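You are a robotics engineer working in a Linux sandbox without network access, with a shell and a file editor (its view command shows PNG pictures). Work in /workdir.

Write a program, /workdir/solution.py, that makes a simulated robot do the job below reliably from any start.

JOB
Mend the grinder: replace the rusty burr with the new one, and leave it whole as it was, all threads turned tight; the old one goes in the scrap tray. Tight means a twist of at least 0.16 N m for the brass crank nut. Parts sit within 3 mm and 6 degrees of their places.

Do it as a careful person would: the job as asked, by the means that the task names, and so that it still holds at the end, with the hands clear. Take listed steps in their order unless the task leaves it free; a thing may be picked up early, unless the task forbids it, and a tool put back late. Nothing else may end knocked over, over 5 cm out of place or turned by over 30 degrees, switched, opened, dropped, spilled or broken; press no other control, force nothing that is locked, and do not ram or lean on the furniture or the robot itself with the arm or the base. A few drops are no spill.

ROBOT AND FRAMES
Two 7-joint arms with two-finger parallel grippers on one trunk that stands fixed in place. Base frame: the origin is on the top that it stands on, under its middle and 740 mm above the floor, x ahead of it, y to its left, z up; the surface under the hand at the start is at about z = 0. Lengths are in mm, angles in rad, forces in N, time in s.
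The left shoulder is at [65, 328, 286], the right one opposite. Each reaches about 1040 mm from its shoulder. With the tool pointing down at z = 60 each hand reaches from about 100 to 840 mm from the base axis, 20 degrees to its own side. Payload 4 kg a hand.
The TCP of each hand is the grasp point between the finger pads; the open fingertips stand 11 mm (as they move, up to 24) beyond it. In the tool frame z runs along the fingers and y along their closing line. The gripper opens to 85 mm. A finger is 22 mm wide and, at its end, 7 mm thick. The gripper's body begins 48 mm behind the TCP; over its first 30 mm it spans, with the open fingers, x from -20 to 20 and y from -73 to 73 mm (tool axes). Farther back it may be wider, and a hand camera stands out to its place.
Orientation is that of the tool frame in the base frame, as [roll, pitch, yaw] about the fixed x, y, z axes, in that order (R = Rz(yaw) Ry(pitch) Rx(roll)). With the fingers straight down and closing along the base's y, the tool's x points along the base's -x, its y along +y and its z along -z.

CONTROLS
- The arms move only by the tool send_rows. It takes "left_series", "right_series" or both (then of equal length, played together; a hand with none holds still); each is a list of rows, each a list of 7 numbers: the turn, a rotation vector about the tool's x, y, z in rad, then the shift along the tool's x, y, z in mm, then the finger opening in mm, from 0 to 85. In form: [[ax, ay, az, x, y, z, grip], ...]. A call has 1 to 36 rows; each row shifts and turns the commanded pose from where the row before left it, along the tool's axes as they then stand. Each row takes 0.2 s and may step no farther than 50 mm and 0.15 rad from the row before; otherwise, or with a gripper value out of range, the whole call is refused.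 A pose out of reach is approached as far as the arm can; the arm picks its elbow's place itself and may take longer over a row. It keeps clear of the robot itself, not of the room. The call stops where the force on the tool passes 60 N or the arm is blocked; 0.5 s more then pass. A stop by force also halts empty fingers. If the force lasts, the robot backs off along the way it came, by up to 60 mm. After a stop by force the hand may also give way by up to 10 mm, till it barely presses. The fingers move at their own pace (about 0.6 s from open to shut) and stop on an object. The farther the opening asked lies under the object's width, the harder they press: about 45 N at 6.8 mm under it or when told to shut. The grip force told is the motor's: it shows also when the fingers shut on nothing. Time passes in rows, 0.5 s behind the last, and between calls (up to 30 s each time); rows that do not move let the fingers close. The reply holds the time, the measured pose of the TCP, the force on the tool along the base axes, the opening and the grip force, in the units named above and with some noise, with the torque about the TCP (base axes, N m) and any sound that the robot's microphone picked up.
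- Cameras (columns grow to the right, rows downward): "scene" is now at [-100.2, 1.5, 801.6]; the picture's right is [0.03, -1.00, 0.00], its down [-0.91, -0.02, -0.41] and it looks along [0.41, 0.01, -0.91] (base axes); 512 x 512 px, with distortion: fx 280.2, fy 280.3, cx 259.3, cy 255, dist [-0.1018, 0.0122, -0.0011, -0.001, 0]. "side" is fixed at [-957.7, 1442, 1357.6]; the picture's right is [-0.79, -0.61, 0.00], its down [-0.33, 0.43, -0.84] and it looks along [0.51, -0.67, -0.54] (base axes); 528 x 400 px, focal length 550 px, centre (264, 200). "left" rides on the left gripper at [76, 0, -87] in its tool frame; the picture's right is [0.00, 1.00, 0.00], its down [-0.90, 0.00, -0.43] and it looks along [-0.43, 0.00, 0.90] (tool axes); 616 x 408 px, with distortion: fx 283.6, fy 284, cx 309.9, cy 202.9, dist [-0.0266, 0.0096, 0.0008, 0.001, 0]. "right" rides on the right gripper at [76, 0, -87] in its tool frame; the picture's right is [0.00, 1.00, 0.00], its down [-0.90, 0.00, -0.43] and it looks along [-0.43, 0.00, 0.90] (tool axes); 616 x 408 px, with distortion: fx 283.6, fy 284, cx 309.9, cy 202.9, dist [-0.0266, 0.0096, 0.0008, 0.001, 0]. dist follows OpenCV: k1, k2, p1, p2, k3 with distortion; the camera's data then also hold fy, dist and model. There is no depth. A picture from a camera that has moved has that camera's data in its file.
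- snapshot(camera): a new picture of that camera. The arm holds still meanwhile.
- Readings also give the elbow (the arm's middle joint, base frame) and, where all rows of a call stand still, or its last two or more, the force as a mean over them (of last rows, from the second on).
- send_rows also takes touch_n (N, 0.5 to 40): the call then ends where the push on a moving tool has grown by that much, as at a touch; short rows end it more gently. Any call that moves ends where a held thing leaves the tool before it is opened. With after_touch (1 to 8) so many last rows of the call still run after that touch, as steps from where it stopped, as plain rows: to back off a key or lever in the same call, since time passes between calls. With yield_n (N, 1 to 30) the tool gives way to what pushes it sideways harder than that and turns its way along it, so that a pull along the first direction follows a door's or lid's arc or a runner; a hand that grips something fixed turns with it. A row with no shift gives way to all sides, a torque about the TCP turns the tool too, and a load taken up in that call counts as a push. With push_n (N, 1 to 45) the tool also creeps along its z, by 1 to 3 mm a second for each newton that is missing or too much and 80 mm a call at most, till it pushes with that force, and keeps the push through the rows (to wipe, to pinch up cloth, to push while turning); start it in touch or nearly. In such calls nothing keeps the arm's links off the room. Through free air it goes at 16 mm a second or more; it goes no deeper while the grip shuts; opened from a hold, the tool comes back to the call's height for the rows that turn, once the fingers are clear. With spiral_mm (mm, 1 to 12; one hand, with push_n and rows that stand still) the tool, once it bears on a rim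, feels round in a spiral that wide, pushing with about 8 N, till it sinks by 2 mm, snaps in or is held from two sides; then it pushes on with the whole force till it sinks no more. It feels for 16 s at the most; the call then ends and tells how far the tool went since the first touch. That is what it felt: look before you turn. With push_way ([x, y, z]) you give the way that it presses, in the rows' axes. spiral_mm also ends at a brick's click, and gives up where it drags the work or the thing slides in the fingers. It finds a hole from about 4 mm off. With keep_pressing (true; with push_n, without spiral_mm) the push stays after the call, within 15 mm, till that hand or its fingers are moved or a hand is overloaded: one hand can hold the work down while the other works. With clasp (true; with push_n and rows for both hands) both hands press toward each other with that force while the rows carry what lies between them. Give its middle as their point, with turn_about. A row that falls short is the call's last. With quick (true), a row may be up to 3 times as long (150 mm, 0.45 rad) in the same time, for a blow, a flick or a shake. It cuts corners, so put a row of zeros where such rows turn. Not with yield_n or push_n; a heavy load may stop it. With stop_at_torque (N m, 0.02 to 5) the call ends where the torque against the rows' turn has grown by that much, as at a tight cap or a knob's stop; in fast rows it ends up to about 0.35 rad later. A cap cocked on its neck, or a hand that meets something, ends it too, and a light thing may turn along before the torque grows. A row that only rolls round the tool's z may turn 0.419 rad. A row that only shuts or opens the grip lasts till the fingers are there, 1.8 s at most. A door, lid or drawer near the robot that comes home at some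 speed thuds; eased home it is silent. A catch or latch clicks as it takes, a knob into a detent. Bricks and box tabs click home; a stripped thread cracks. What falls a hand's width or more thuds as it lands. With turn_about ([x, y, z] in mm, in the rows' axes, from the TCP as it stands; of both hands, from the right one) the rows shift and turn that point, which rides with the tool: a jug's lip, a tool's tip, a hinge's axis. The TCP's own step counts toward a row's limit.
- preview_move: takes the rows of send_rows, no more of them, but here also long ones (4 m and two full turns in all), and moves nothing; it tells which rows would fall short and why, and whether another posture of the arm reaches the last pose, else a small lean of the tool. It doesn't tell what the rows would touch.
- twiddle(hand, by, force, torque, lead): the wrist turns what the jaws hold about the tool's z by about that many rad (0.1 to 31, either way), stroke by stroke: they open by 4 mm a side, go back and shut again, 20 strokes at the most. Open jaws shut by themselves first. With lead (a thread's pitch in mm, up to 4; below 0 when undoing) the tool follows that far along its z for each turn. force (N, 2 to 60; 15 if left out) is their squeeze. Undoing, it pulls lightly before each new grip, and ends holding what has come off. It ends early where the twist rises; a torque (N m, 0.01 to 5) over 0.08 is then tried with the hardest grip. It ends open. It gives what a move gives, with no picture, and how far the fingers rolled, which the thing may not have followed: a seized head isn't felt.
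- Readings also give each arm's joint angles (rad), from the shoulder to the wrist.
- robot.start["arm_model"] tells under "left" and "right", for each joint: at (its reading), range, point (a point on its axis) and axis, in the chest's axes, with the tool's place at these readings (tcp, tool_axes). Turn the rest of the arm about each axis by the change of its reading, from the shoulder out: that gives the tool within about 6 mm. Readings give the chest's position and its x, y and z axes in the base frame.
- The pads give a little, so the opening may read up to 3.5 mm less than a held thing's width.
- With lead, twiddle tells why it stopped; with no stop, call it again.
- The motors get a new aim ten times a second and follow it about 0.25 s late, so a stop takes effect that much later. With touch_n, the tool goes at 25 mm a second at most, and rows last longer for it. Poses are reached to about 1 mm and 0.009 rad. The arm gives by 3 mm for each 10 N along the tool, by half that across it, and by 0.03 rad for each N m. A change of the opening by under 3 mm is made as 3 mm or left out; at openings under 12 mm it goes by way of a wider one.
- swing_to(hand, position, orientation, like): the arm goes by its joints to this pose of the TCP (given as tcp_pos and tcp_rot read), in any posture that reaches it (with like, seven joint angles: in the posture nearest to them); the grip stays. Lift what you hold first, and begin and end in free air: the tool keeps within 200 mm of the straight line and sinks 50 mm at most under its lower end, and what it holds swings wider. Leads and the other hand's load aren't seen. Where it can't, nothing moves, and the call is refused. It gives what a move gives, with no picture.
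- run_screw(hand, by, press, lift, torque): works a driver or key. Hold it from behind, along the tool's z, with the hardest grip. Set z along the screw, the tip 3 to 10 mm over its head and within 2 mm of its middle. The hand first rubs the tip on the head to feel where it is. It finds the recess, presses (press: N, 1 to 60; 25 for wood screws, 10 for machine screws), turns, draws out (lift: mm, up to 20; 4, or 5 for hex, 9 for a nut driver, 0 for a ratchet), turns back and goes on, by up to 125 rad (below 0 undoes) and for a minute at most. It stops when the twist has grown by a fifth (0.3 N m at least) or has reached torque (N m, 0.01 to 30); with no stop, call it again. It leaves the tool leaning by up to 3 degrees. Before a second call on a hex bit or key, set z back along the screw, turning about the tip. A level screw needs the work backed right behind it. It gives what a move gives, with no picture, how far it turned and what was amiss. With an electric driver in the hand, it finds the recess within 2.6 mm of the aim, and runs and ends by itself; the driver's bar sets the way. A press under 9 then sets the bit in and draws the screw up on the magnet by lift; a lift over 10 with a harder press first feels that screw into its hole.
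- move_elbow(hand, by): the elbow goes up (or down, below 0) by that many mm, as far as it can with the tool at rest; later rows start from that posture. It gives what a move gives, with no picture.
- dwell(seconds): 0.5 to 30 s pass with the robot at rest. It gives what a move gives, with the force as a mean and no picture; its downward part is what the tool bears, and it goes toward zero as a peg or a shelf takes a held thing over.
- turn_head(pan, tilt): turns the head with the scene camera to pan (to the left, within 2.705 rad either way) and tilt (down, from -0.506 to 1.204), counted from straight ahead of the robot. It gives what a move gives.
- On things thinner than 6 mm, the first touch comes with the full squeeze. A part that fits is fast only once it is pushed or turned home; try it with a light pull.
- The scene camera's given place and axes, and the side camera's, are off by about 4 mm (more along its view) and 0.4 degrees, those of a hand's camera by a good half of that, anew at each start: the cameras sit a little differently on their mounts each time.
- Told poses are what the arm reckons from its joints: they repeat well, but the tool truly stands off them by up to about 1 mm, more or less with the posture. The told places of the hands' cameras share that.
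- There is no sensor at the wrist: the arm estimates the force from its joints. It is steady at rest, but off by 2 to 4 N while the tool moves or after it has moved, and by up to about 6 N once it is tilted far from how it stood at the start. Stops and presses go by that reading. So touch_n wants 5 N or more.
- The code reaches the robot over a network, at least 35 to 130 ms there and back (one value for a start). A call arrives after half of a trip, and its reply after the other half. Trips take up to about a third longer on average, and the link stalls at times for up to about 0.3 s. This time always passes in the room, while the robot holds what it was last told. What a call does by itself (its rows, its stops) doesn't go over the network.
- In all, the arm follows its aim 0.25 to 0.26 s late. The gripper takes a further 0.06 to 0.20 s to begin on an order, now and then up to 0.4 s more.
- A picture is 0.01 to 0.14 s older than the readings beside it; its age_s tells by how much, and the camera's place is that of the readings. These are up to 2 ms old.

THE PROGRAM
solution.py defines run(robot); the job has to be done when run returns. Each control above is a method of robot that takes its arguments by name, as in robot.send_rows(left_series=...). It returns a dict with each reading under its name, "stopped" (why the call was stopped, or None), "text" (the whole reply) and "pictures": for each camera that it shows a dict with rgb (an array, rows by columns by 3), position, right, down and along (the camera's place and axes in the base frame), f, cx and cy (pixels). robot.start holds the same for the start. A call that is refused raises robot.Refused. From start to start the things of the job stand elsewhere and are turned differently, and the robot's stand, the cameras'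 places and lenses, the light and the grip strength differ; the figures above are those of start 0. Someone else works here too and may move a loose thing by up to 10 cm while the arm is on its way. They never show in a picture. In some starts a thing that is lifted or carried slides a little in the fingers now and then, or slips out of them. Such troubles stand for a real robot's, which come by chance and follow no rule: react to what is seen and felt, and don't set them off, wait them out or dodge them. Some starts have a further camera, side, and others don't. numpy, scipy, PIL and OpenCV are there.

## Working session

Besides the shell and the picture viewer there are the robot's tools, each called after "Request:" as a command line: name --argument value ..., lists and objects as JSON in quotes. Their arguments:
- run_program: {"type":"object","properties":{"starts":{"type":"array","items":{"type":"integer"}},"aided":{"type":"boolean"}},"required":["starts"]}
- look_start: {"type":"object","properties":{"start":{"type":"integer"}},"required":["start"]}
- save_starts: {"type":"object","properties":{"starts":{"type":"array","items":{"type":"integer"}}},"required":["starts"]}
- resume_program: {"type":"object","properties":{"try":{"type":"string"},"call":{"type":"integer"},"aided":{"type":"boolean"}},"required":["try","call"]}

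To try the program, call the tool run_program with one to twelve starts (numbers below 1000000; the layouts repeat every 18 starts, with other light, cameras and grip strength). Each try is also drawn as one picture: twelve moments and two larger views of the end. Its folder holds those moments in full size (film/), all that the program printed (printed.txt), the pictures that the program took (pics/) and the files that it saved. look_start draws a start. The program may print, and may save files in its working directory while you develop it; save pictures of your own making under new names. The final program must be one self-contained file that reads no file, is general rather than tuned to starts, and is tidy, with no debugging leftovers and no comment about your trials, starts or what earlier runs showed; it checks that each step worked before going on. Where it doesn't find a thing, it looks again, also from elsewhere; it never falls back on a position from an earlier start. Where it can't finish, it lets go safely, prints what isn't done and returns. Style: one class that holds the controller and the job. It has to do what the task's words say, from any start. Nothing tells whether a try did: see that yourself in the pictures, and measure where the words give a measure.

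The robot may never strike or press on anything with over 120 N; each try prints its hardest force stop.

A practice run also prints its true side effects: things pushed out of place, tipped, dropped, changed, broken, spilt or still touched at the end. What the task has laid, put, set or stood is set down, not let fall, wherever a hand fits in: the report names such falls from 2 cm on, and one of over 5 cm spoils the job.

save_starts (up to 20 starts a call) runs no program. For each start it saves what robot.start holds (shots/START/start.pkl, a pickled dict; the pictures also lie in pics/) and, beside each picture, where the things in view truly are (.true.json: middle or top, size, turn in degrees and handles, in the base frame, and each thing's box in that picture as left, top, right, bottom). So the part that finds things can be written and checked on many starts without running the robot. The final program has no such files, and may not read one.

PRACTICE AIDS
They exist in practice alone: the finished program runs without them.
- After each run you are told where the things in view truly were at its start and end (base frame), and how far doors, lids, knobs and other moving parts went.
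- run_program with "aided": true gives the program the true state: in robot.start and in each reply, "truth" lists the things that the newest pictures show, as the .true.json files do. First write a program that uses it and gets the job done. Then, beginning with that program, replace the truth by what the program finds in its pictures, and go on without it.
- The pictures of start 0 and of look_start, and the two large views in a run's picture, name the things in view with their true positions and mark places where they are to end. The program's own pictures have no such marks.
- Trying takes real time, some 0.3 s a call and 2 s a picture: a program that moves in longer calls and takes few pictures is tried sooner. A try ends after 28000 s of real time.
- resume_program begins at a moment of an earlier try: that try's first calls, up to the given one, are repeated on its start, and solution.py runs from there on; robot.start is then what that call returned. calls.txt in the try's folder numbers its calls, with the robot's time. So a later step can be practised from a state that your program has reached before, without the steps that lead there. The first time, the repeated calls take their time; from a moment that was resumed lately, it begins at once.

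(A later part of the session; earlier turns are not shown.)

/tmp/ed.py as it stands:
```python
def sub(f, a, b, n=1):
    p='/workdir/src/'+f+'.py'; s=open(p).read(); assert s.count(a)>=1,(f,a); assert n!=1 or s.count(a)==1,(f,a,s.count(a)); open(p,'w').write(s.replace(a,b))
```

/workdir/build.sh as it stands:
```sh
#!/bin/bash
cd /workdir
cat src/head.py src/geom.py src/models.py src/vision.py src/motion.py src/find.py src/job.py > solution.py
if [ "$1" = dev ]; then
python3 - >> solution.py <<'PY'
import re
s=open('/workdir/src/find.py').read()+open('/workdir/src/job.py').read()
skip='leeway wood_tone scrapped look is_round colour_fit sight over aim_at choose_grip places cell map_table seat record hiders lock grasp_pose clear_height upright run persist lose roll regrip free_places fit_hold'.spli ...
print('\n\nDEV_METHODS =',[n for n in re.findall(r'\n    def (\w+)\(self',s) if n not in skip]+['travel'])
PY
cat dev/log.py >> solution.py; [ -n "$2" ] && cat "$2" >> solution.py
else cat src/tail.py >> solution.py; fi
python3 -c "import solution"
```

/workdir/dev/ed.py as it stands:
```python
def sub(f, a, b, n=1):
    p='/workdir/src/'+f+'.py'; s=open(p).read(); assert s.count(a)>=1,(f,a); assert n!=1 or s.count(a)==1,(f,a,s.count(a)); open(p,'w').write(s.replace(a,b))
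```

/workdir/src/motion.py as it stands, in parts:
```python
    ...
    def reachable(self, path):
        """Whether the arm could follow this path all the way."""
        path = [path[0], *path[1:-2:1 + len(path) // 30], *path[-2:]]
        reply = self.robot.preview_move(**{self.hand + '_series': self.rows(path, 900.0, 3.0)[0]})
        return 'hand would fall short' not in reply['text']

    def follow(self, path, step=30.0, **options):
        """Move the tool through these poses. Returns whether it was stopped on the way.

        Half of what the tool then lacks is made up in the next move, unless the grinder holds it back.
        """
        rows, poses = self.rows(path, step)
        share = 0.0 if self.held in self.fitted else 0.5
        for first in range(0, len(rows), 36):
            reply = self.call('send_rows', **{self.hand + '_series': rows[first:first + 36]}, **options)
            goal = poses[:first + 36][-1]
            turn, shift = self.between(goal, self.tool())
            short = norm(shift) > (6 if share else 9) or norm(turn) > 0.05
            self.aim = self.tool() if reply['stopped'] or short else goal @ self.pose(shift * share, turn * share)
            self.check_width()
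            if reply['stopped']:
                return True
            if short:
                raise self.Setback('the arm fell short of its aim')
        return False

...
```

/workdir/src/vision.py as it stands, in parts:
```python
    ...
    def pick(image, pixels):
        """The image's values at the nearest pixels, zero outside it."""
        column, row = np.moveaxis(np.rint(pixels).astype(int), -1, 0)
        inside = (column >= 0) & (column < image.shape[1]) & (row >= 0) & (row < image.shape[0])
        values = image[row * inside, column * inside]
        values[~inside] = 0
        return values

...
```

View /tmp/p1.png

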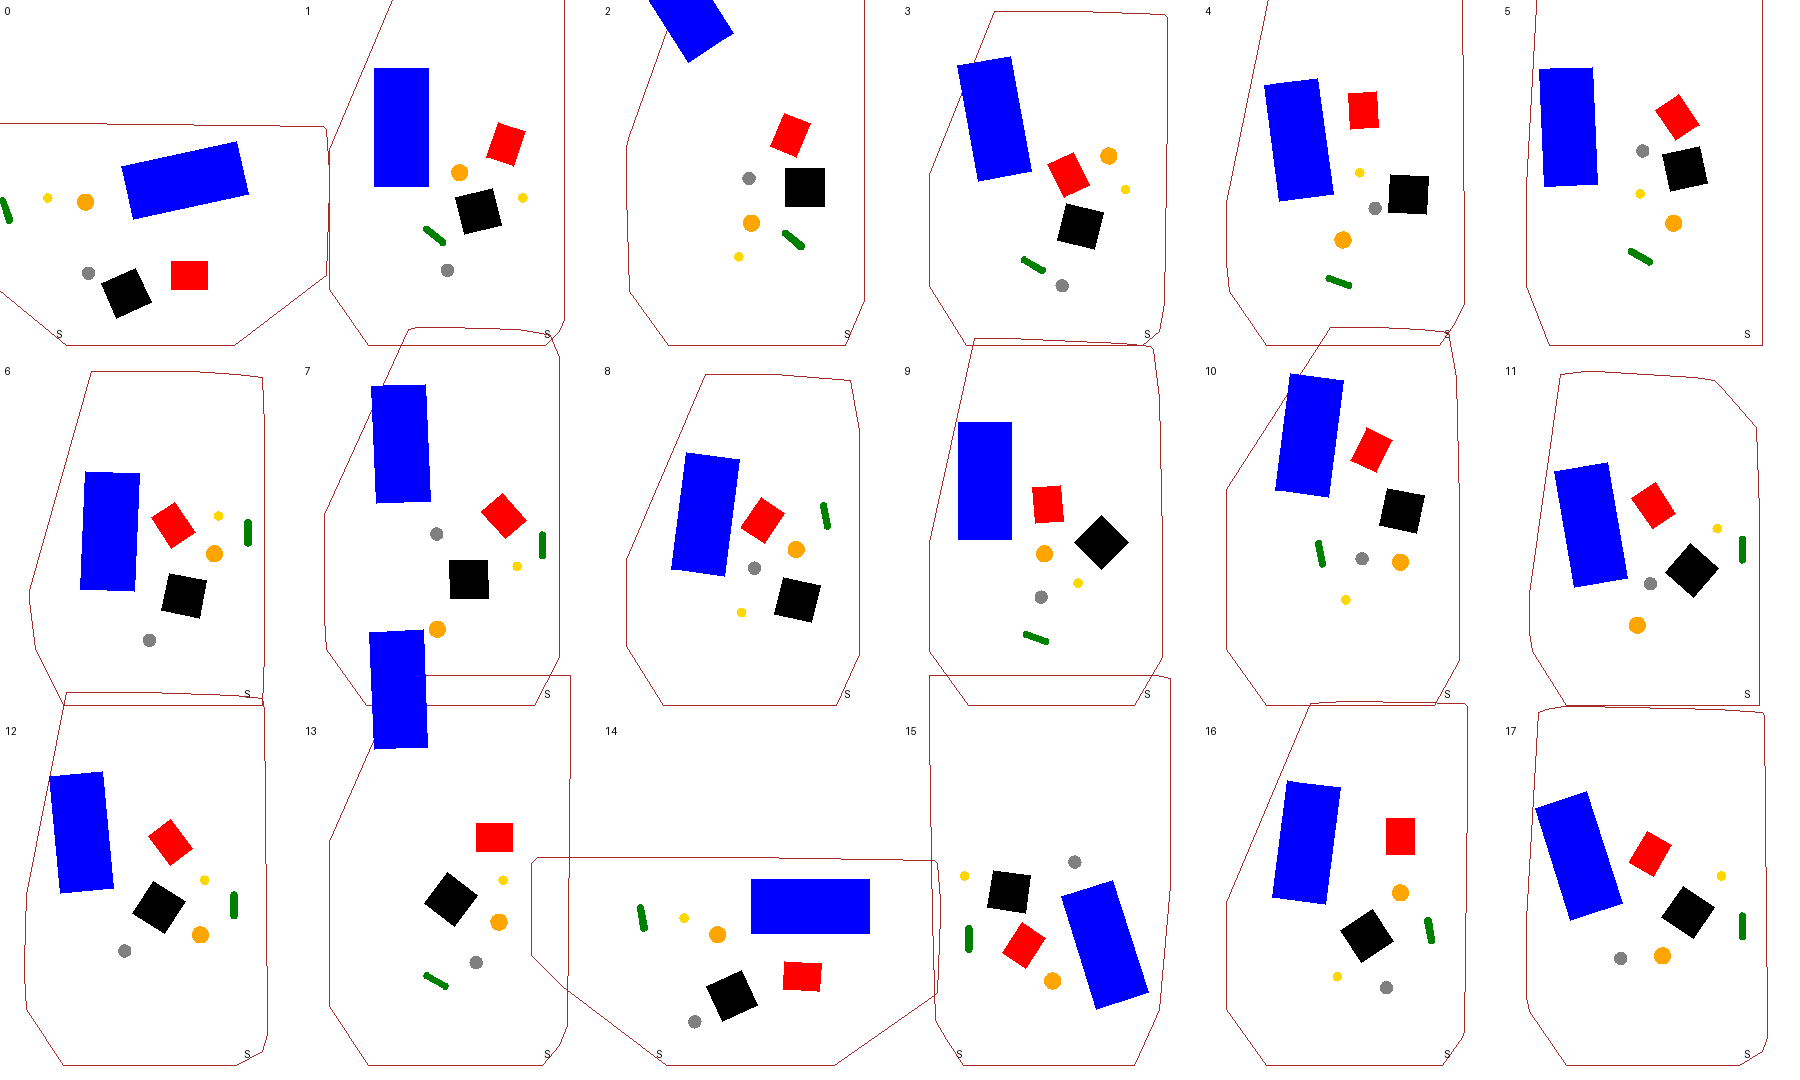

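```bash
cd /workdir && python3 - <<'E'
import sys; sys.path.insert(0,'dev')
from ed import sub
sub('job', "        cost += (np.maximum(margin - self.pick(self.inland, cells), 0) / 40) ** 2\n", """        inland = self.pick(self.inland, cells)
        cost += (np.maximum(margin - inland, 0) / 40) ** 2 + (np.maximum(125 - inland, 0) / 12) ** 2
""")
E
python3 dev/park.py src /tmp/p1.png
```

```text
0 l nut  525  365 in 280 body 440 un 0.2 | crank  514  527 in 251 body 551 un 0.1 | hopper  510  230 in 290 body 356 un 0.0 | body in 190
1 r nut  525 -260 in 160 body 164 un 0.2 | crank  413   82 in 360 body 195 un 0.0 | hopper  615  -35 in 380 body 154 un 0.0 | body in 320
2 r nut  315   40 in 330 body 341 un 0.4 | crank  398 -127 in 290 body 177 un 4.0 | hopper  435   -5 in 420 body 229 un 0.0 | body in 220
3 r nut  555 -270 in 160 body 208 un 0.0 | crank  303   91 in 310 body 233 un 0.2 | hopper  675 -210 in 220 body 272 un 0.0 | body in 310
4 r nut  615  -35 in 380 body 190 un 0.0 | crank  237   74 in 250 body 411 un 1.5 | hopper  375   25 in 390 body 284 un 0.0 | body in 210
5 r nut  540   35 in 410 body 182 un 0.0 | crank  333   66 in 340 body 351 un 0.2 | hopper  435  -85 in 330 body 197 un 0.0 | body in 290
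6 r nut  675 -245 in 180 body 310 un 0.0 | crank  456 -305 in 120 body 194 un 4.0 | hopper  540 -230 in 190 body 184 un 0.0 | body in 300
7 r nut  495 -240 in 160 body 179 un 0.6 | crank  537  143 in 320 body 228 un 0.0 | hopper  270   45 in 280 body 210 un 0.0 | body in 330
8 r nut  330   30 in 340 body 204 un 0.4 | crank  710 -263 in 140 body 348 un 0.0 | hopper  555 -165 in 240 body 179 un 0.0 | body in 230
9 r nut  435 -100 in 310 body 168 un 0.7 | crank  252   84 in 260 body 424 un 0.9 | hopper  540   20 in 420 body 208 un 0.0 | body in 230
10 r nut  375   15 in 390 body 376 un 0.1 | crank  575  111 in 340 body 319 un 0.0 | hopper  510 -180 in 220 body 184 un 0.0 | body in 210
11 r nut  630 -240 in 160 body 173 un 0.0 | crank  327  -66 in 330 body 174 un 5.2 | hopper  285   45 in 290 body 276 un 0.0 | body in 250
12 r nut  660 -195 in 230 body 189 un 0.0 | crank  606 -300 in 130 body 271 un 0.0 | hopper  465 -180 in 250 body 176 un 0.0 | body in 400
13 r nut  660 -190 in 240 body 199 un 0.0 | crank  318   81 in 330 body 285 un 0.2 | hopper  510 -175 in 250 body 189 un 0.0 | body in 430
14 l nut  525  235 in 230 body 326 un 0.0 | crank  560  391 in 190 body 453 un 0.0 | hopper  465  115 in 290 body 224 un 0.0 | body in 260
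15 l nut  675  305 in 130 body 169 un 0.1 | crank  486  290 in 140 body 196 un 2.3 | hopper  300  -10 in 310 body 354 un 0.1 | body in 280
16 r nut  315   45 in 330 body 179 un 0.3 | crank  515 -278 in 140 body 225 un 1.0 | hopper  615 -180 in 250 body 195 un 0.0 | body in 360
17 r nut  675 -255 in 167 body 175 un 0.0 | crank  258   61 in 270 body 348 un 1.6 | hopper  390  -45 in 390 body 180 un 0.0 | body in 290
hopper inland [190. 220. 220. 240. 250. 250. 250. 280. 290. 290. 290. 310. 330. 380. 390. 390. 420. 420.]
```

View /tmp/p1.png

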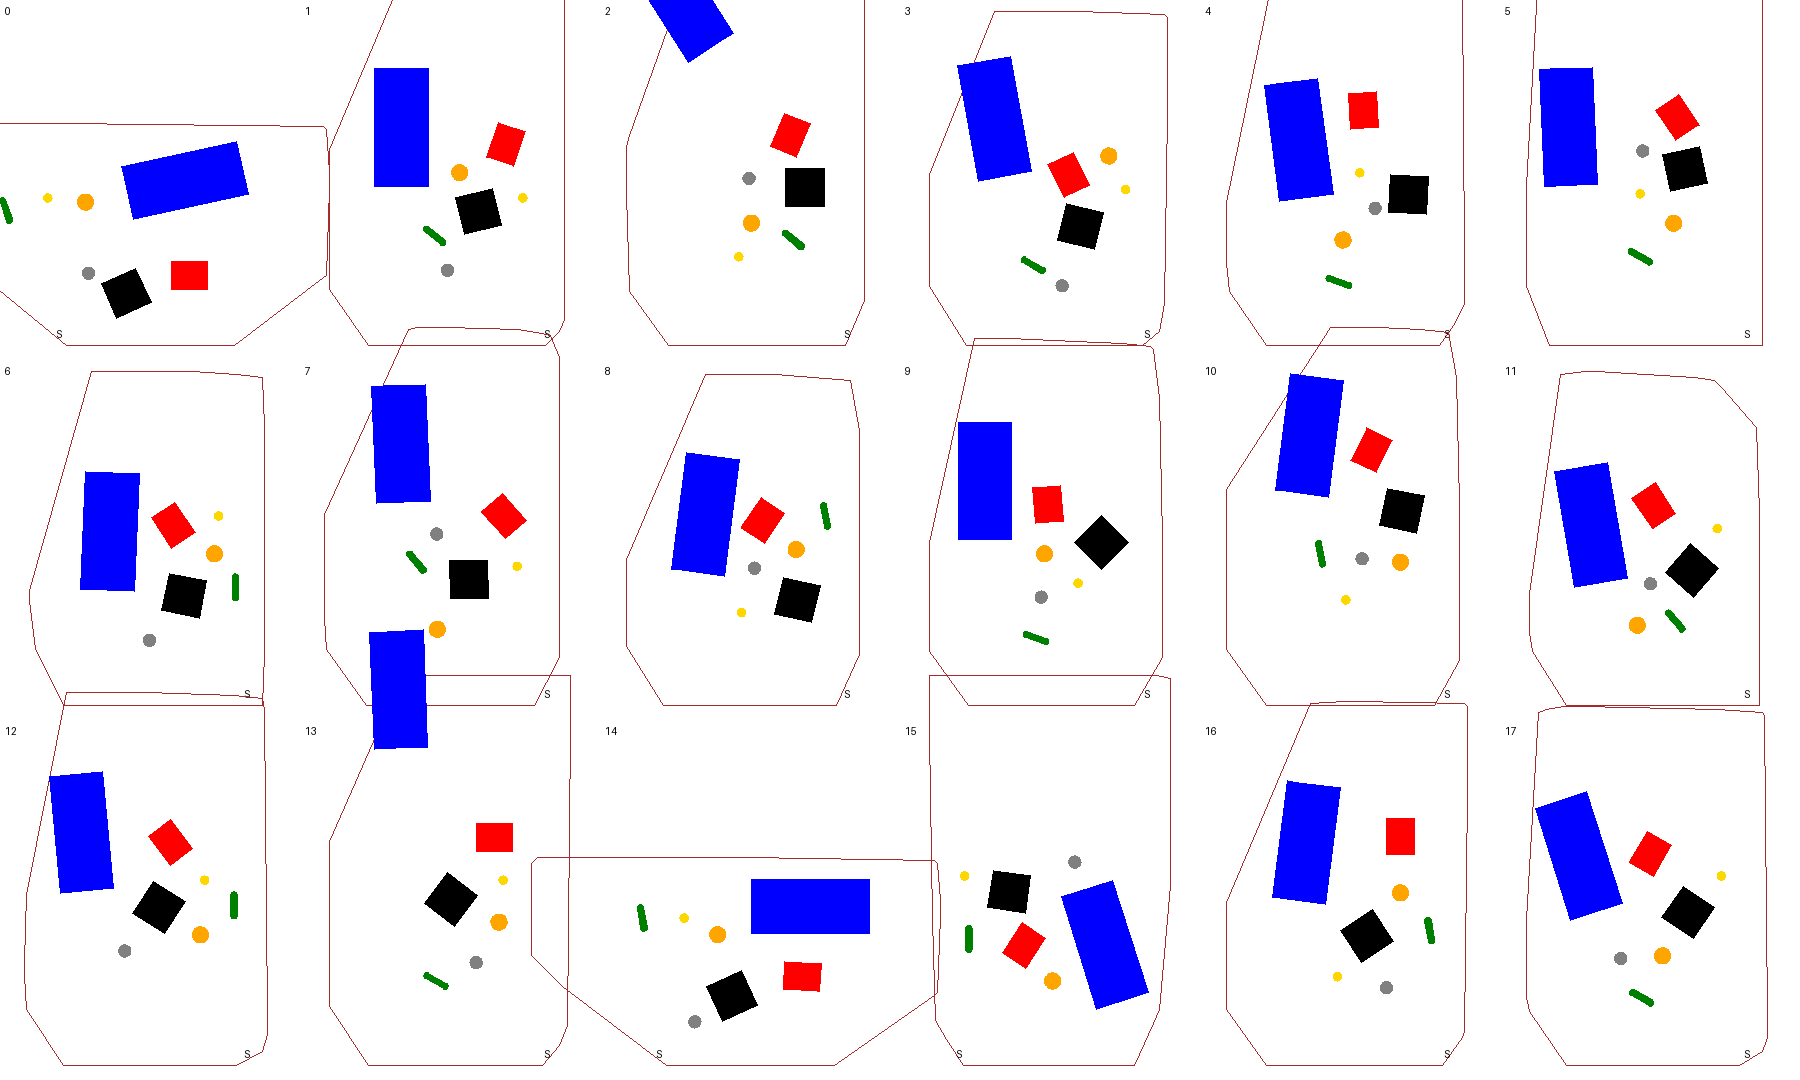

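```bash
cd /workdir && (OMP_NUM_THREADS=1 OPENBLAS_NUM_THREADS=1 timeout 280 python3 dev/plan.py src 'range(18)' > /tmp/a.txt 2>&1 & OMP_NUM_THREADS=1 OPENBLAS_NUM_THREADS=1 timeout 280 python3 dev/plan.py src 'range(18,36)' > /tmp/b.txt 2>&1; wait); cat /tmp/a.txt /tmp/b.txt | cut -c1-200; ./build.sh; awk 'length>120' solution.py | wc -l
```

```text
324 travels; gaps <0, <8, <15, <25: [np.int64(0), np.int64(0), np.int64(0), np.int64(1)]
crowd >2,4,6.5,9: [np.int64(0), np.int64(0), np.int64(0), np.int64(0)] strain >5,15,30: [np.int64(2), np.int64(0), np.int64(0)] not first 0
328 travels; gaps <0, <8, <15, <25: [np.int64(0), np.int64(0), np.int64(0), np.int64(0)]
crowd >2,4,6.5,9: [np.int64(0), np.int64(0), np.int64(0), np.int64(0)] strain >5,15,30: [np.int64(3), np.int64(0), np.int64(0)] not first 0
0
```

```bash
cd /workdir && cp solution.py dev/final_v5.py && cp -r src src_bak11
```

```text
(no output)
```

Request:
run_program --starts '[179,180,182,186,187,189,190,191,246,193,194,195]'

```text
start 179: the program ran to its end; ended at 765 s after 446 calls; force stops 0; side effects: none; picture: runs/064_start179/film.png
truly, at the start (base frame, mm): spice grinder body middle [544.0, -137.0, 86.0], turned 56.0 degrees; new burr middle [395.0, 109.0, 11.0], turned -134.0 degrees; copper hopper middle [544.0, -137.0, 105.0], turned 56.0 degrees; grinder crank middle [565.0, -105.0, 162.0], turned 56.0 degrees; brass crank nut middle [544.0, -137.0, 166.0], turned 56.0 degrees; rusty burr middle [544.0, -137.0, 86.0], turned 56.0 degrees; scrap tray top [757.0, 5.0, 4.0], turned -30.0 degrees
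truly, at the end (base frame, mm): spice grinder body middle [544.0, -137.0, 86.0], turned 56.0 degrees; new burr middle [545.0, -137.0, 86.0], turned -43.0 degrees; copper hopper middle [545.0, -136.0, 105.0], turned -23.0 degrees; grinder crank middle [566.0, -105.0, 162.0], turned 56.0 degrees; brass crank nut middle [544.0, -137.0, 166.0], turned 143.0 degrees; rusty burr middle [760.0, 12.0, 15.0], turned 55.0 degrees; scrap tray top [757.0, 5.0, 4.0], turned -30.0 degrees
Setback: the nut has slipped out of the fingers.
Setback: the hopper has slipped out of the fingers.
The grinder is mended.

start 180: the program ran to its end; ended at 720 s after 431 calls; force stops 0; side effects: none; picture: runs/064_start180/film.png
truly, at the start (base frame, mm): spice grinder body middle [184.0, 84.0, 86.0], turned -66.0 degrees; new burr middle [249.0, 228.0, 11.0], turned -115.0 degrees; copper hopper middle [184.0, 84.0, 105.0], turned -66.0 degrees; grinder crank middle [199.0, 49.0, 162.0], turned -66.0 degrees; brass crank nut middle [184.0, 84.0, 166.0], turned -66.0 degrees; rusty burr middle [184.0, 84.0, 86.0], turned -66.0 degrees; scrap tray top [251.0, -134.0, 4.0], turned -89.0 degrees; spice grinder leaflet middle [588.0, -114.0, 133.0], turned -78.0 degrees; scrap tray middle [251.0, -134.0, 11.0], turned -89.0 degrees
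truly, at the end (base frame, mm): spice grinder body middle [184.0, 84.0, 86.0], turned -66.0 degrees; new burr middle [183.0, 84.0, 86.0], turned -115.0 degrees; copper hopper middle [184.0, 84.0, 105.0], turned -69.0 degrees; grinder crank middle [199.0, 49.0, 162.0], turned -66.0 degrees; brass crank nut middle [184.0, 84.0, 166.0], turned 14.0 degrees; rusty burr middle [257.0, -131.0, 15.0], turned 94.0 degrees; scrap tray top [251.0, -134.0, 4.0], turned -89.0 degrees
Setback: the nut has slipped out of the fingers.
The grinder is mended.

start 182: the program ran to its end; ended at 685 s after 416 calls; force stops 0; side effects: none; picture: runs/064_start182/film.png
truly, at the start (base frame, mm): spice grinder body middle [561.0, -195.0, 86.0], turned 0.0 degrees; new burr middle [605.0, 6.0, 11.0], turned 63.0 degrees; copper hopper middle [561.0, -195.0, 105.0], turned 0.0 degrees; grinder crank middle [600.0, -195.0, 162.0], turned 0.0 degrees; brass crank nut middle [561.0, -195.0, 166.0], turned 0.0 degrees; rusty burr middle [561.0, -195.0, 86.0], turned 0.0 degrees; scrap tray top [750.0, -151.0, 4.0], turned -27.0 degrees
truly, at the end (base frame, mm): spice grinder body middle [561.0, -195.0, 86.0], turned 0.0 degrees; new burr middle [561.0, -195.0, 86.0], turned 82.0 degrees; copper hopper middle [562.0, -194.0, 105.0], turned 1.0 degrees; grinder crank middle [600.0, -194.0, 161.0], turned 1.0 degrees; brass crank nut middle [561.0, -195.0, 166.0], turned 95.0 degrees; rusty burr middle [755.0, -145.0, 15.0], turned 90.0 degrees; scrap tray top [750.0, -151.0, 4.0], turned -27.0 degrees
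The grinder is mended.

start 186: the program ran to its end; ended at 648 s after 389 calls; force stops 0; side effects: none; picture: runs/064_start186/film.png
truly, at the start (base frame, mm): spice grinder body middle [389.0, -122.0, 86.0], turned -11.0 degrees; new burr middle [231.0, 6.0, 11.0], turned -150.0 degrees; copper hopper middle [389.0, -122.0, 105.0], turned -11.0 degrees; grinder crank middle [426.0, -130.0, 162.0], turned -11.0 degrees; brass crank nut middle [389.0, -122.0, 166.0], turned -11.0 degrees; rusty burr middle [389.0, -122.0, 86.0], turned -11.0 degrees; scrap tray top [638.0, -75.0, 4.0], turned 31.0 degrees; spice grinder leaflet middle [611.0, 148.0, 133.0], turned -1.0 degrees; scrap tray middle [638.0, -75.0, 11.0], turned 31.0 degrees
truly, at the end (base frame, mm): spice grinder body middle [389.0, -122.0, 86.0], turned -11.0 degrees; new burr middle [390.0, -122.0, 86.0], turned -163.0 degrees; copper hopper middle [389.0, -123.0, 105.0], turned -13.0 degrees; grinder crank middle [426.0, -130.0, 162.0], turned -12.0 degrees; brass crank nut middle [389.0, -122.0, 166.0], turned 96.0 degrees; rusty burr middle [638.0, -79.0, 15.0], turned -33.0 degrees; scrap tray top [638.0, -75.0, 4.0], turned 31.0 degrees
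The grinder is mended.

start 187: the program ran to its end; ended at 663 s after 403 calls; force stops 0; side effects: none; picture: runs/064_start187/film.png
truly, at the start (base frame, mm): spice grinder body middle [449.0, -68.0, 86.0], turned 1.0 degrees; new burr middle [608.0, 46.0, 11.0], turned 41.0 degrees; copper hopper middle [449.0, -68.0, 105.0], turned 1.0 degrees; grinder crank middle [487.0, -67.0, 162.0], turned 1.0 degrees; brass crank nut middle [449.0, -68.0, 166.0], turned 1.0 degrees; rusty burr middle [449.0, -68.0, 86.0], turned 1.0 degrees; scrap tray top [677.0, -192.0, 4.0], turned 39.0 degrees
truly, at the end (base frame, mm): spice grinder body middle [449.0, -68.0, 86.0], turned 1.0 degrees; new burr middle [449.0, -67.0, 86.0], turned 20.0 degrees; copper hopper middle [449.0, -67.0, 105.0], turned 1.0 degrees; grinder crank middle [487.0, -67.0, 162.0], turned 1.0 degrees; brass crank nut middle [449.0, -68.0, 166.0], turned 68.0 degrees; rusty burr middle [682.0, -194.0, 15.0], turned -30.0 degrees; scrap tray top [677.0, -192.0, 4.0], turned 39.0 degrees
The grinder is mended.

start 189: the program ran to its end; ended at 650 s after 388 calls; force stops 0; side effects: none; picture: runs/064_start189/film.png
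truly, at the start (base frame, mm): spice grinder body middle [581.0, -185.0, 86.0], turned 45.0 degrees; new burr middle [406.0, 41.0, 11.0], turned 175.0 degrees; copper hopper middle [581.0, -185.0, 105.0], turned 45.0 degrees; grinder crank middle [607.0, -158.0, 162.0], turned 45.0 degrees; brass crank nut middle [581.0, -185.0, 166.0], turned 45.0 degrees; rusty burr middle [581.0, -185.0, 86.0], turned 45.0 degrees; scrap tray top [729.0, 1.0, 4.0], turned 4.0 degrees; scrap tray middle [729.0, 1.0, 11.0], turned 4.0 degrees; spice grinder leaflet middle [812.0, 233.0, 133.0], turned -1.0 degrees
truly, at the end (base frame, mm): spice grinder body middle [581.0, -185.0, 86.0], turned 45.0 degrees; new burr middle [580.0, -185.0, 86.0], turned 175.0 degrees; copper hopper middle [580.0, -185.0, 105.0], turned 39.0 degrees; grinder crank middle [607.0, -158.0, 162.0], turned 45.0 degrees; brass crank nut middle [581.0, -185.0, 166.0], turned 124.0 degrees; rusty burr middle [730.0, 9.0, 15.0], turned 165.0 degrees; scrap tray top [729.0, 1.0, 4.0], turned 4.0 degrees
The grinder is mended.

start 190: the program ran to its end; ended at 665 s after 383 calls; force stops 0; side effects: none; picture: runs/064_start190/film.png
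truly, at the start (base frame, mm): spice grinder body middle [694.0, -185.0, 86.0], turned -12.0 degrees; new burr middle [532.0, -42.0, 11.0], turned -3.0 degrees; copper hopper middle [694.0, -185.0, 105.0], turned -12.0 degrees; grinder crank middle [731.0, -193.0, 162.0], turned -12.0 degrees; brass crank nut middle [694.0, -185.0, 166.0], turned -12.0 degrees; scrap tray top [915.0, -80.0, 4.0], turned -22.0 degrees
truly, at the end (base frame, mm): spice grinder body middle [694.0, -185.0, 86.0], turned -12.0 degrees; new burr middle [694.0, -185.0, 86.0], turned 28.0 degrees; copper hopper middle [694.0, -186.0, 105.0], turned -1.0 degrees; grinder crank middle [731.0, -194.0, 162.0], turned -13.0 degrees; brass crank nut middle [694.0, -185.0, 166.0], turned 84.0 degrees; rusty burr middle [920.0, -76.0, 15.0], turned 47.0 degrees; scrap tray top [915.0, -80.0, 4.0], turned -22.0 degrees
The grinder is mended.

start 191: the program ran to its end; ended at 476 s after 511 calls; force stops 0; side effects: none; picture: runs/064_start191/film.png
truly, at the start (base frame, mm): spice grinder body middle [482.0, -149.0, 86.0], turned -41.0 degrees; new burr middle [432.0, -1.0, 11.0], turned 177.0 degrees; copper hopper middle [482.0, -149.0, 105.0], turned -41.0 degrees; grinder crank middle [511.0, -174.0, 162.0], turned -41.0 degrees; brass crank nut middle [482.0, -149.0, 166.0], turned -41.0 degrees; rusty burr middle [482.0, -149.0, 86.0], turned -41.0 degrees; scrap tray top [703.0, -23.0, 4.0], turned 34.0 degrees; spice grinder leaflet middle [638.0, 204.0, 133.0], turned 9.0 degrees
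truly, at the end (base frame, mm): 
Setback: the hopper has slipped out of the fingers.
Setback: the arm finds no way to its aim.
Setback: the arm finds no way to its aim.
Setback: the arm finds no way to its aim.
Setback: the arm finds no way to its aim.
Setback: the arm finds no way to its aim.
Setback: the arm finds no way to its aim.
Setback: the arm finds no way to its aim.
Setback: the arm finds no way to its aim.
Setback: the arm finds no way to its aim.
Stopped: the arm finds no way to its aim. Not done: taking off the hopper, scrapping the old burr, fitting the new burr, fitting the hopper, fitting the crank, fitting the nut, levelling the crank.

start 246: the program ran to its end; ended at 665 s after 398 calls; force stops 0; side effects: none; picture: runs/064_start246/film.png
truly, at the start (base frame, mm): spice grinder body middle [562.0, -32.0, 86.0], turned 58.0 degrees; new burr middle [413.0, 87.0, 11.0], turned 80.0 degrees; copper hopper middle [562.0, -32.0, 105.0], turned 58.0 degrees; grinder crank middle [582.0, 0.0, 162.0], turned 58.0 degrees; brass crank nut middle [562.0, -32.0, 166.0], turned 58.0 degrees; rusty burr middle [562.0, -32.0, 86.0], turned 58.0 degrees; scrap tray top [803.0, -92.0, 4.0], turned 35.0 degrees
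truly, at the end (base frame, mm): spice grinder body middle [562.0, -33.0, 86.0], turned 58.0 degrees; new burr middle [562.0, -33.0, 86.0], turned 177.0 degrees; copper hopper middle [562.0, -32.0, 105.0], turned 57.0 degrees; grinder crank middle [583.0, -1.0, 162.0], turned 57.0 degrees; brass crank nut middle [562.0, -33.0, 166.0], turned 136.0 degrees; rusty burr middle [809.0, -92.0, 15.0], turned -52.0 degrees; scrap tray top [803.0, -92.0, 4.0], turned 35.0 degrees
The grinder is mended.

start 193: the program ran to its end; ended at 642 s after 391 calls; force stops 0; side effects: none; picture: runs/064_start193/film.png
truly, at the start (base frame, mm): spice grinder body middle [591.0, -3.0, 86.0], turned -37.0 degrees; new burr middle [366.0, -82.0, 11.0], turned 32.0 degrees; copper hopper middle [591.0, -3.0, 105.0], turned -37.0 degrees; grinder crank middle [621.0, -26.0, 162.0], turned -37.0 degrees; brass crank nut middle [591.0, -3.0, 166.0], turned -37.0 degrees; scrap tray top [802.0, -142.0, 4.0], turned 94.0 degrees
truly, at the end (base frame, mm): spice grinder body middle [591.0, -3.0, 86.0], turned -37.0 degrees; new burr middle [591.0, -3.0, 86.0], turned 72.0 degrees; copper hopper middle [590.0, -3.0, 105.0], turned -37.0 degrees; grinder crank middle [621.0, -26.0, 162.0], turned -37.0 degrees; brass crank nut middle [591.0, -3.0, 166.0], turned 45.0 degrees; rusty burr middle [806.0, -144.0, 15.0], turned -145.0 degrees; scrap tray top [802.0, -142.0, 4.0], turned 94.0 degrees
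The grinder is mended.

start 194: the program ran to its end; ended at 650 s after 391 calls; force stops 0; side effects: none; picture: runs/064_start194/film.png
truly, at the start (base frame, mm): spice grinder body middle [245.0, 66.0, 86.0], turned -65.0 degrees; new burr middle [162.0, 206.0, 11.0], turned 7.0 degrees; copper hopper middle [245.0, 66.0, 105.0], turned -65.0 degrees; grinder crank middle [261.0, 31.0, 162.0], turned -65.0 degrees; brass crank nut middle [245.0, 66.0, 166.0], turned -65.0 degrees; rusty burr middle [245.0, 66.0, 86.0], turned -65.0 degrees; scrap tray top [313.0, -183.0, 4.0], turned -93.0 degrees; spice grinder leaflet middle [565.0, -216.0, 133.0], turned -89.0 degrees; scrap tray middle [313.0, -183.0, 11.0], turned -93.0 degrees
truly, at the end (base frame, mm): spice grinder body middle [246.0, 66.0, 86.0], turned -65.0 degrees; new burr middle [245.0, 66.0, 86.0], turned 48.0 degrees; copper hopper middle [246.0, 66.0, 105.0], turned -56.0 degrees; grinder crank middle [262.0, 31.0, 162.0], turned -65.0 degrees; brass crank nut middle [246.0, 66.0, 166.0], turned 13.0 degrees; rusty burr middle [324.0, -185.0, 15.0], turned 69.0 degrees; scrap tray top [313.0, -183.0, 4.0], turned -93.0 degrees
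The grinder is mended.

start 195: the program ran to its end; ended at 642 s after 405 calls; force stops 0; side effects: none; picture: runs/064_start195/film.png
truly, at the start (base frame, mm): spice grinder body middle [617.0, 143.0, 86.0], turned 172.0 degrees; new burr middle [730.0, -99.0, 11.0], turned -74.0 degrees; copper hopper middle [617.0, 143.0, 105.0], turned 172.0 degrees; grinder crank middle [579.0, 148.0, 162.0], turned 172.0 degrees; brass crank nut middle [617.0, 143.0, 166.0], turned 172.0 degrees; rusty burr middle [617.0, 143.0, 86.0], turned 172.0 degrees; scrap tray top [433.0, 102.0, 4.0], turned 145.0 degrees; spice grinder leaflet middle [428.0, -198.0, 133.0], turned -163.0 degrees; scrap tray middle [433.0, 102.0, 11.0], turned 145.0 degrees
truly, at the end (base frame, mm): spice grinder body middle [617.0, 142.0, 86.0], turned 172.0 degrees; new burr middle [617.0, 142.0, 86.0], turned -86.0 degrees; copper hopper middle [617.0, 142.0, 105.0], turned 174.0 degrees; grinder crank middle [579.0, 148.0, 162.0], turned 171.0 degrees; brass crank nut middle [617.0, 142.0, 166.0], turned -104.0 degrees; rusty burr middle [433.0, 89.0, 15.0], turned 30.0 degrees; scrap tray top [433.0, 102.0, 4.0], turned 145.0 degrees; spice grinder leaflet middle [428.0, -198.0, 133.0], turned -163.0 degrees
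The grinder is mended.
```

```bash
cd /workdir; ls runs/064_start191/pics | grep png | tr '\n' ' '; awk '{print $1,$2,$4}' runs/064_start191/calls.txt | sed -n '135,260p' | tr '\n' ';' | sed 's/send_rows/S/g; s/preview_move/P/g'
```

```text
000_left.png 000_right.png 000_scene.png 000_side.png 005_scene.png 008_right.png 012_right.png 017_right.png 021_right.png 024_right.png 031_right.png 123_right.png 133_right.png 139_right.png 148_right.png 157_right.png 163_right.png 172_right.png 181_right.png 204_scene.png 215_right.png 218_right.png 245_scene.png 256_right.png 259_right.png 293_scene.png 304_right.png 307_right.png 310_right.png 313_right.png 317_right.png 320_right.png 351_scene.png 362_right.png 365_right.png 368_right.png 371_right.png 375_right.png 378_right.png 381_right.png 384_right.png 387_right.png 404_right.png 438_scene.png 441_right.png 474_scene.png 485_right.png 488_right.png 514_scene.png 525_right.png 528_right.png 135 249.4 S;136 251.4 S;137 253.1 S;138 253.8 S;139 259.0 S;140 259.0 snapshot;141 259.7 P;142 262.9 S;143 263.7 S;144 263.8 P;145 264.5 S;146 265.5 S;147 265.6 P;148 266.8 S;149 266.9 snapshot;150 268.2 P;151 268.3 P;152 268.4 P;153 268.4 P;154 268.5 P;155 268.5 P;156 268.6 P;157 269.6 S;158 269.7 P;159 270.7 S;160 270.8 P;161 271.5 S;162 272.3 S;163 272.4 P;164 272.5 P;165 272.5 P;166 272.6 P;167 272.6 P;168 272.8 P;169 277.5 S;170 278.6 turn_head;171 278.6 snapshot;172 278.9 P;173 279.0 P;174 279.1 P;175 279.1 P;176 279.2 P;177 279.2 P;178 279.3 P;179 279.3 P;180 279.5 P;181 283.8 S;182 283.9 snapshot;183 284.7 P;184 286.8 S;185 286.9 snapshot;186 288.0 P;187 288.0 P;188 288.1 P;189 288.1 P;190 288.2 P;191 288.2 P;192 288.3 P;193 288.4 P;194 289.4 S;195 289.5 P;196 290.5 S;197 290.6 P;198 291.3 S;199 292.1 S;200 292.3 P;201 292.3 P;202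 292.4 P;203 292.4 P;204 292.5 P;205 292.6 P;206 292.6 P;207 292.6 P;208 292.8 P;209 297.0 S;210 298.1 turn_head;211 298.1 snapshot;212 298.3 P;213 298.4 P;214 298.4 P;215 298.5 P;216 298.5 P;217 298.6 P;218 298.6 P;219 298.7 P;220 298.9 P;221 303.2 S;222 303.2 snapshot;223 304.0 P;224 306.2 S;225 306.2 snapshot;226 307.3 P;227 307.3 P;228 307.4 P;229 307.4 P;230 307.5 P;231 307.8 P;232 307.8 P;233 307.9 P;234 308.9 S;235 309.1 P;236 309.1 P;237 309.2 P;238 309.2 P;239 309.3 P;240 309.3 P;241 309.4 P;242 309.4 P;243 310.4 S;244 310.4 P;245 311.2 S;246 312.0 S;247 312.1 P;248 312.2 P;249 312.2 P;250 312.3 P;251 312.3 P;252 312.4 P;253 312.4 P;254 312.5 P;255 312.6 P;256 316.8 S;257 317.8 turn_head;258 317.9 snapshot;259 318.2 P;260 318.2 P;
```

View /workdir/runs/064_start191/film.png

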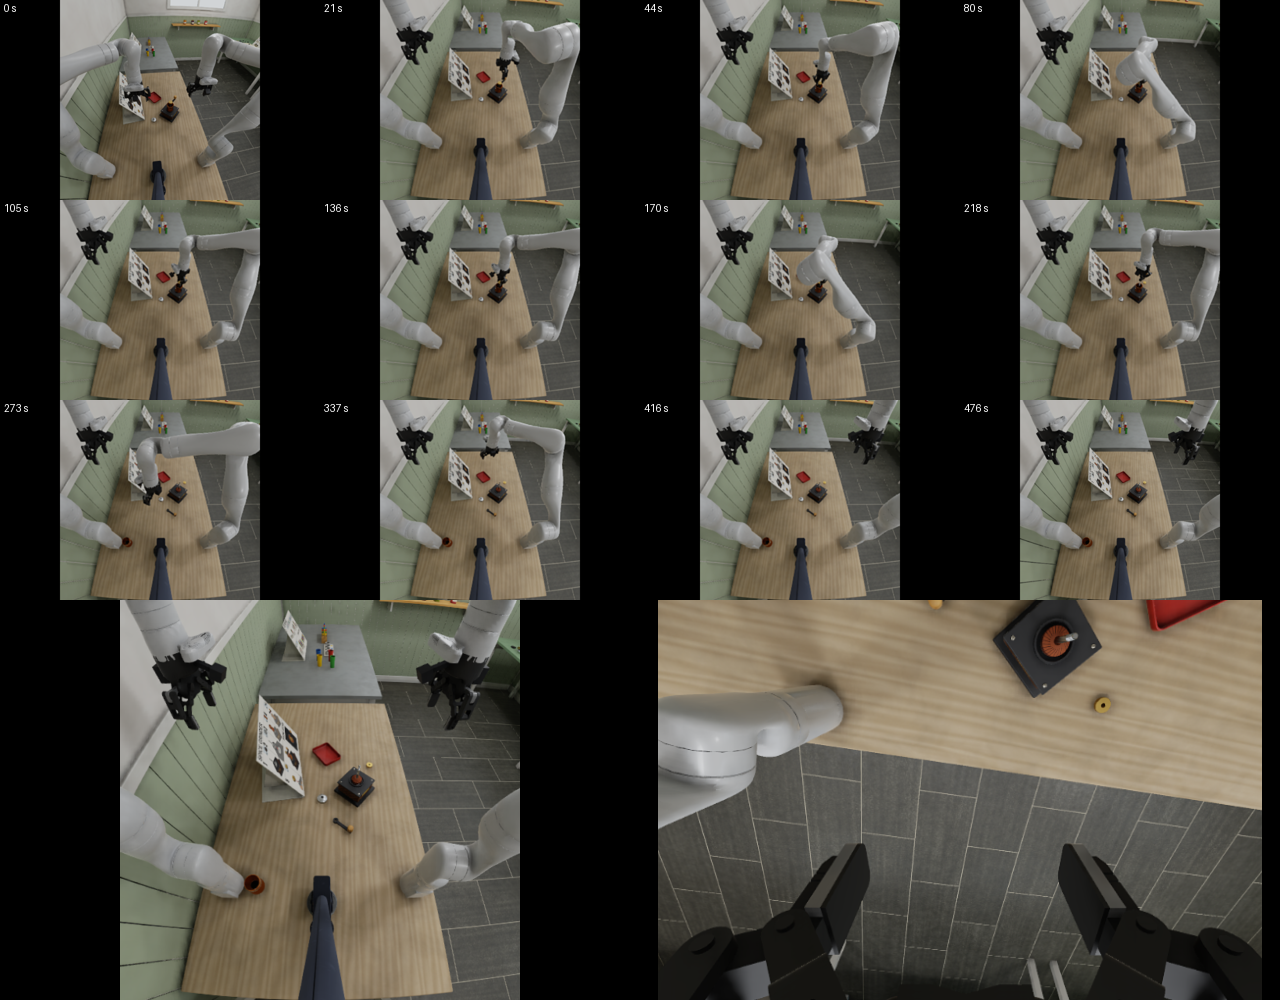

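```bash
cd /workdir && cat dev/ends.py dev/res.py dev/rep.py | head -80; python3 dev/ends.py 064; grep -H "END grinder crank" runs/0[45][0-9]_*/log.txt runs/062*/log.txt | awk '{print $(NF-2), $NF}' | sort | uniq -c; awk '{print $1,$2,$4}' runs/064_start182/calls.txt | tail -50 | tr '\n' ';' | sed 's/send_rows/S/g; s/preview_move/P/g'
```

```text
import sys, glob, cv2, numpy as np
ims=[]
for d in sorted(glob.glob('/workdir/runs/%s_start*'%sys.argv[1])):
    f=sorted(glob.glob(d+'/pics/*.png'))[-1]
    im=cv2.imread(f); im=((im/255.)**0.7*255).astype(np.uint8)[10:330,148:468][::-1,::-1].copy()
    cv2.putText(im,d.split('start')[1],(5,20),0,0.6,(0,255,0),2); ims.append(im)
while len(ims)%4: ims.append(ims[0]*0)
cv2.imwrite('/tmp/m1.png',np.vstack([np.hstack(ims[i:i+4]) for i in range(0,len(ims),4)]))


def restore(robot, folder, n):
    import glob
    m = Dev(robot)
    st = pickle.load(open('/workdir/runs/%s/v_%03d.pkl' % (folder, n), 'rb'))[1]
    for k, v in st.items():
        if k not in ('tool', 'width'): setattr(m, k, v)
    for k, v in st.get('variants', {}).items(): m.shapes[k] = m.lies[k][v]
    if isinstance(m.fallen, set): m.fallen = next(iter(m.fallen), None)
    m.grip = m.GRIPS[m.held or 'nut']
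    if 'arm_model' not in robot.start:
        robot.start['arm_model'] = pickle.load(open('/workdir/shots/%d/start.pkl' % (int(folder.split('start')[1]) % 18), 'rb'))['arm_model']
    m.aim = m.goal = m.tool(); m.opening = min(85.0, float(m.reading('gripper_width'))) if not m.held else m.GRIPS[m.held].shut
    return m


def tr(m, *names):
    return ' | '.join('%s %s y%s t%s' % (n, m.truth[NAMES[n]]['centre'], m.truth[NAMES[n]]['yaw'], m.truth[NAMES[n]]['tilt']) for n in names)
import sys, pickle, glob; sys.path.insert(0, '/workdir')
import numpy as np, cv2
src = ''.join(open(f'/workdir/src/{n}.py').read() for n in ('head', 'geom', 'models', 'vision', 'motion', 'find', 'job'))
exec(src)
np.set_printoptions(precision=1, suppress=True, linewidth=200)
NAMES = {'body': 'spice grinder body', 'tray': 'scrap tray', 'new burr': 'new burr', 'leaflet': 'spice grinder leaflet', 'nut': 'brass crank nut', 'crank': 'grinder crank', 'hopper': 'copper hopper', 'old burr': 'rusty burr'}
MID = {'body': (0, 0, 86), 'tray': (0, 0, 11), 'new burr': (0, 0, 11), 'old burr': (0, 0, 11), 'leaflet': (0, 0, 133), 'nut': (0, 0, 7.5), 'crank': (36, 0, 20), 'hopper': (0, 0, 33)}
class R: pass
_starts = {}
def state(f): return pickle.load(open(f, 'rb'))[1]
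def load(f):
    p, st = pickle.load(open(f, 'rb')); p['rgb'] = cv2.imdecode(p['rgb'], 1)
    lay = int(f.split('start')[1].split('/')[0]) % 18
    if lay not in _starts: _starts[lay] = pickle.load(open(f'/workdir/shots/{lay}/start.pkl', 'rb'))
    r = R(); r.start = _starts[lay]; m = Mender(r)
    for k, v in st.items():
        if k not in ('tool', 'width'): setattr(m, k, v)
    for k, v in st.get('variants', {}).items(): m.shapes[k] = m.lies[k][v]
    if isinstance(m.fitted, list): m.fitted = {n: np.linalg.inv(m.at['body']) @ m.at[n] if n in m.at else m.pose(m.SEAT[n] * UP) for n in m.fitted}
    if isinstance(m.fallen, set): m.fallen = next(iter(m.fallen), None)
    hand = p['rgb'].shape[1] != 512
    v = m.develop(p, st['tool'], st['width']) if hand else m.develop(p); v.rgb = p['rgb']; m.aim = st['tool']
    return m, v
def off(m, n, pose=None):
    t = m.truth.get(NAMES[n]); pose = m.at[n] if pose is None else pose
    return m.apply(pose @ m.shapes[n].lie, MID[n]) - t['centre'] if t else np.full(3, np.nan)
def tilt(T): return np.degrees(np.arccos(min(T[2, 2], 1)))
def draw(m, v, items, centre=None, size=120, s=3, gam=0.7):
    im = ((v.rgb[:, :, ::-1] / 255.) ** gam * 255).astype(np.uint8); im = cv2.resize(im, None, fx=s, fy=s, interpolation=cv2.INTER_CUBIC)
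    for n, T in items:
        P, N = m.outline(v, n, T, v.clear)
        for q in m.project(v, m.apply(T, P)): cv2.circle(im, tuple(np.rint((q + .5) * s - .5).astype(int)), 1, (0, 255, 0), -1)
    if centre is not None:
        c = m.project(v, np.array(centre, float)); im = cv2.getRectSubPix(im, (size * s, size * s), tuple((c * s).tolist()))
    return im[::-1, ::-1].copy()
def sheet(ims, cols, f='/tmp/m1.png'):
    ims = list(ims)
    while len(ims) % cols: ims.append(ims[0] * 0)
    cv2.imwrite(f, np.vstack([np.hstack(ims[i:i + cols]) for i in range(0, len(ims), cols)]))
def files(pat): return sorted(glob.glob(f'/workdir/runs/{pat}/v_*.pkl'))
def var(m, n): return [x is m.shapes[n] for x in m.lies[n]].index(True)
      1 161.0] 6
     62 162.0] 4
      1 20.0] 0
367 627.5 S;368 628.3 S;369 629.1 S;370 629.9 S;371 630.6 S;372 632.2 S;373 633.7 S;374 634.6 S;375 635.4 S;376 636.1 S;377 636.9 S;378 637.7 S;379 638.5 S;380 639.3 S;381 640.0 S;382 640.8 S;383 642.0 S;384 644.2 S;385 644.3 snapshot;386 644.7 P;387 650.7 S;388 651.9 S;389 652.0 snapshot;390 653.2 S;391 653.4 P;392 654.6 S;393 655.9 S;394 656.0 snapshot;395 657.1 S;396 659.1 S;397 659.9 S;398 660.6 S;399 661.4 S;400 662.2 S;401 663.0 S;402 664.7 S;403 665.9 S;404 666.7 S;405 667.8 S;406 669.6 S;407 671.8 S;408 673.2 S;409 674.8 S;410 677.7 S;411 677.8 snapshot;412 679.0 S;413 679.1 P;414 680.3 S;415 680.4 P;416 685.0 S;
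```

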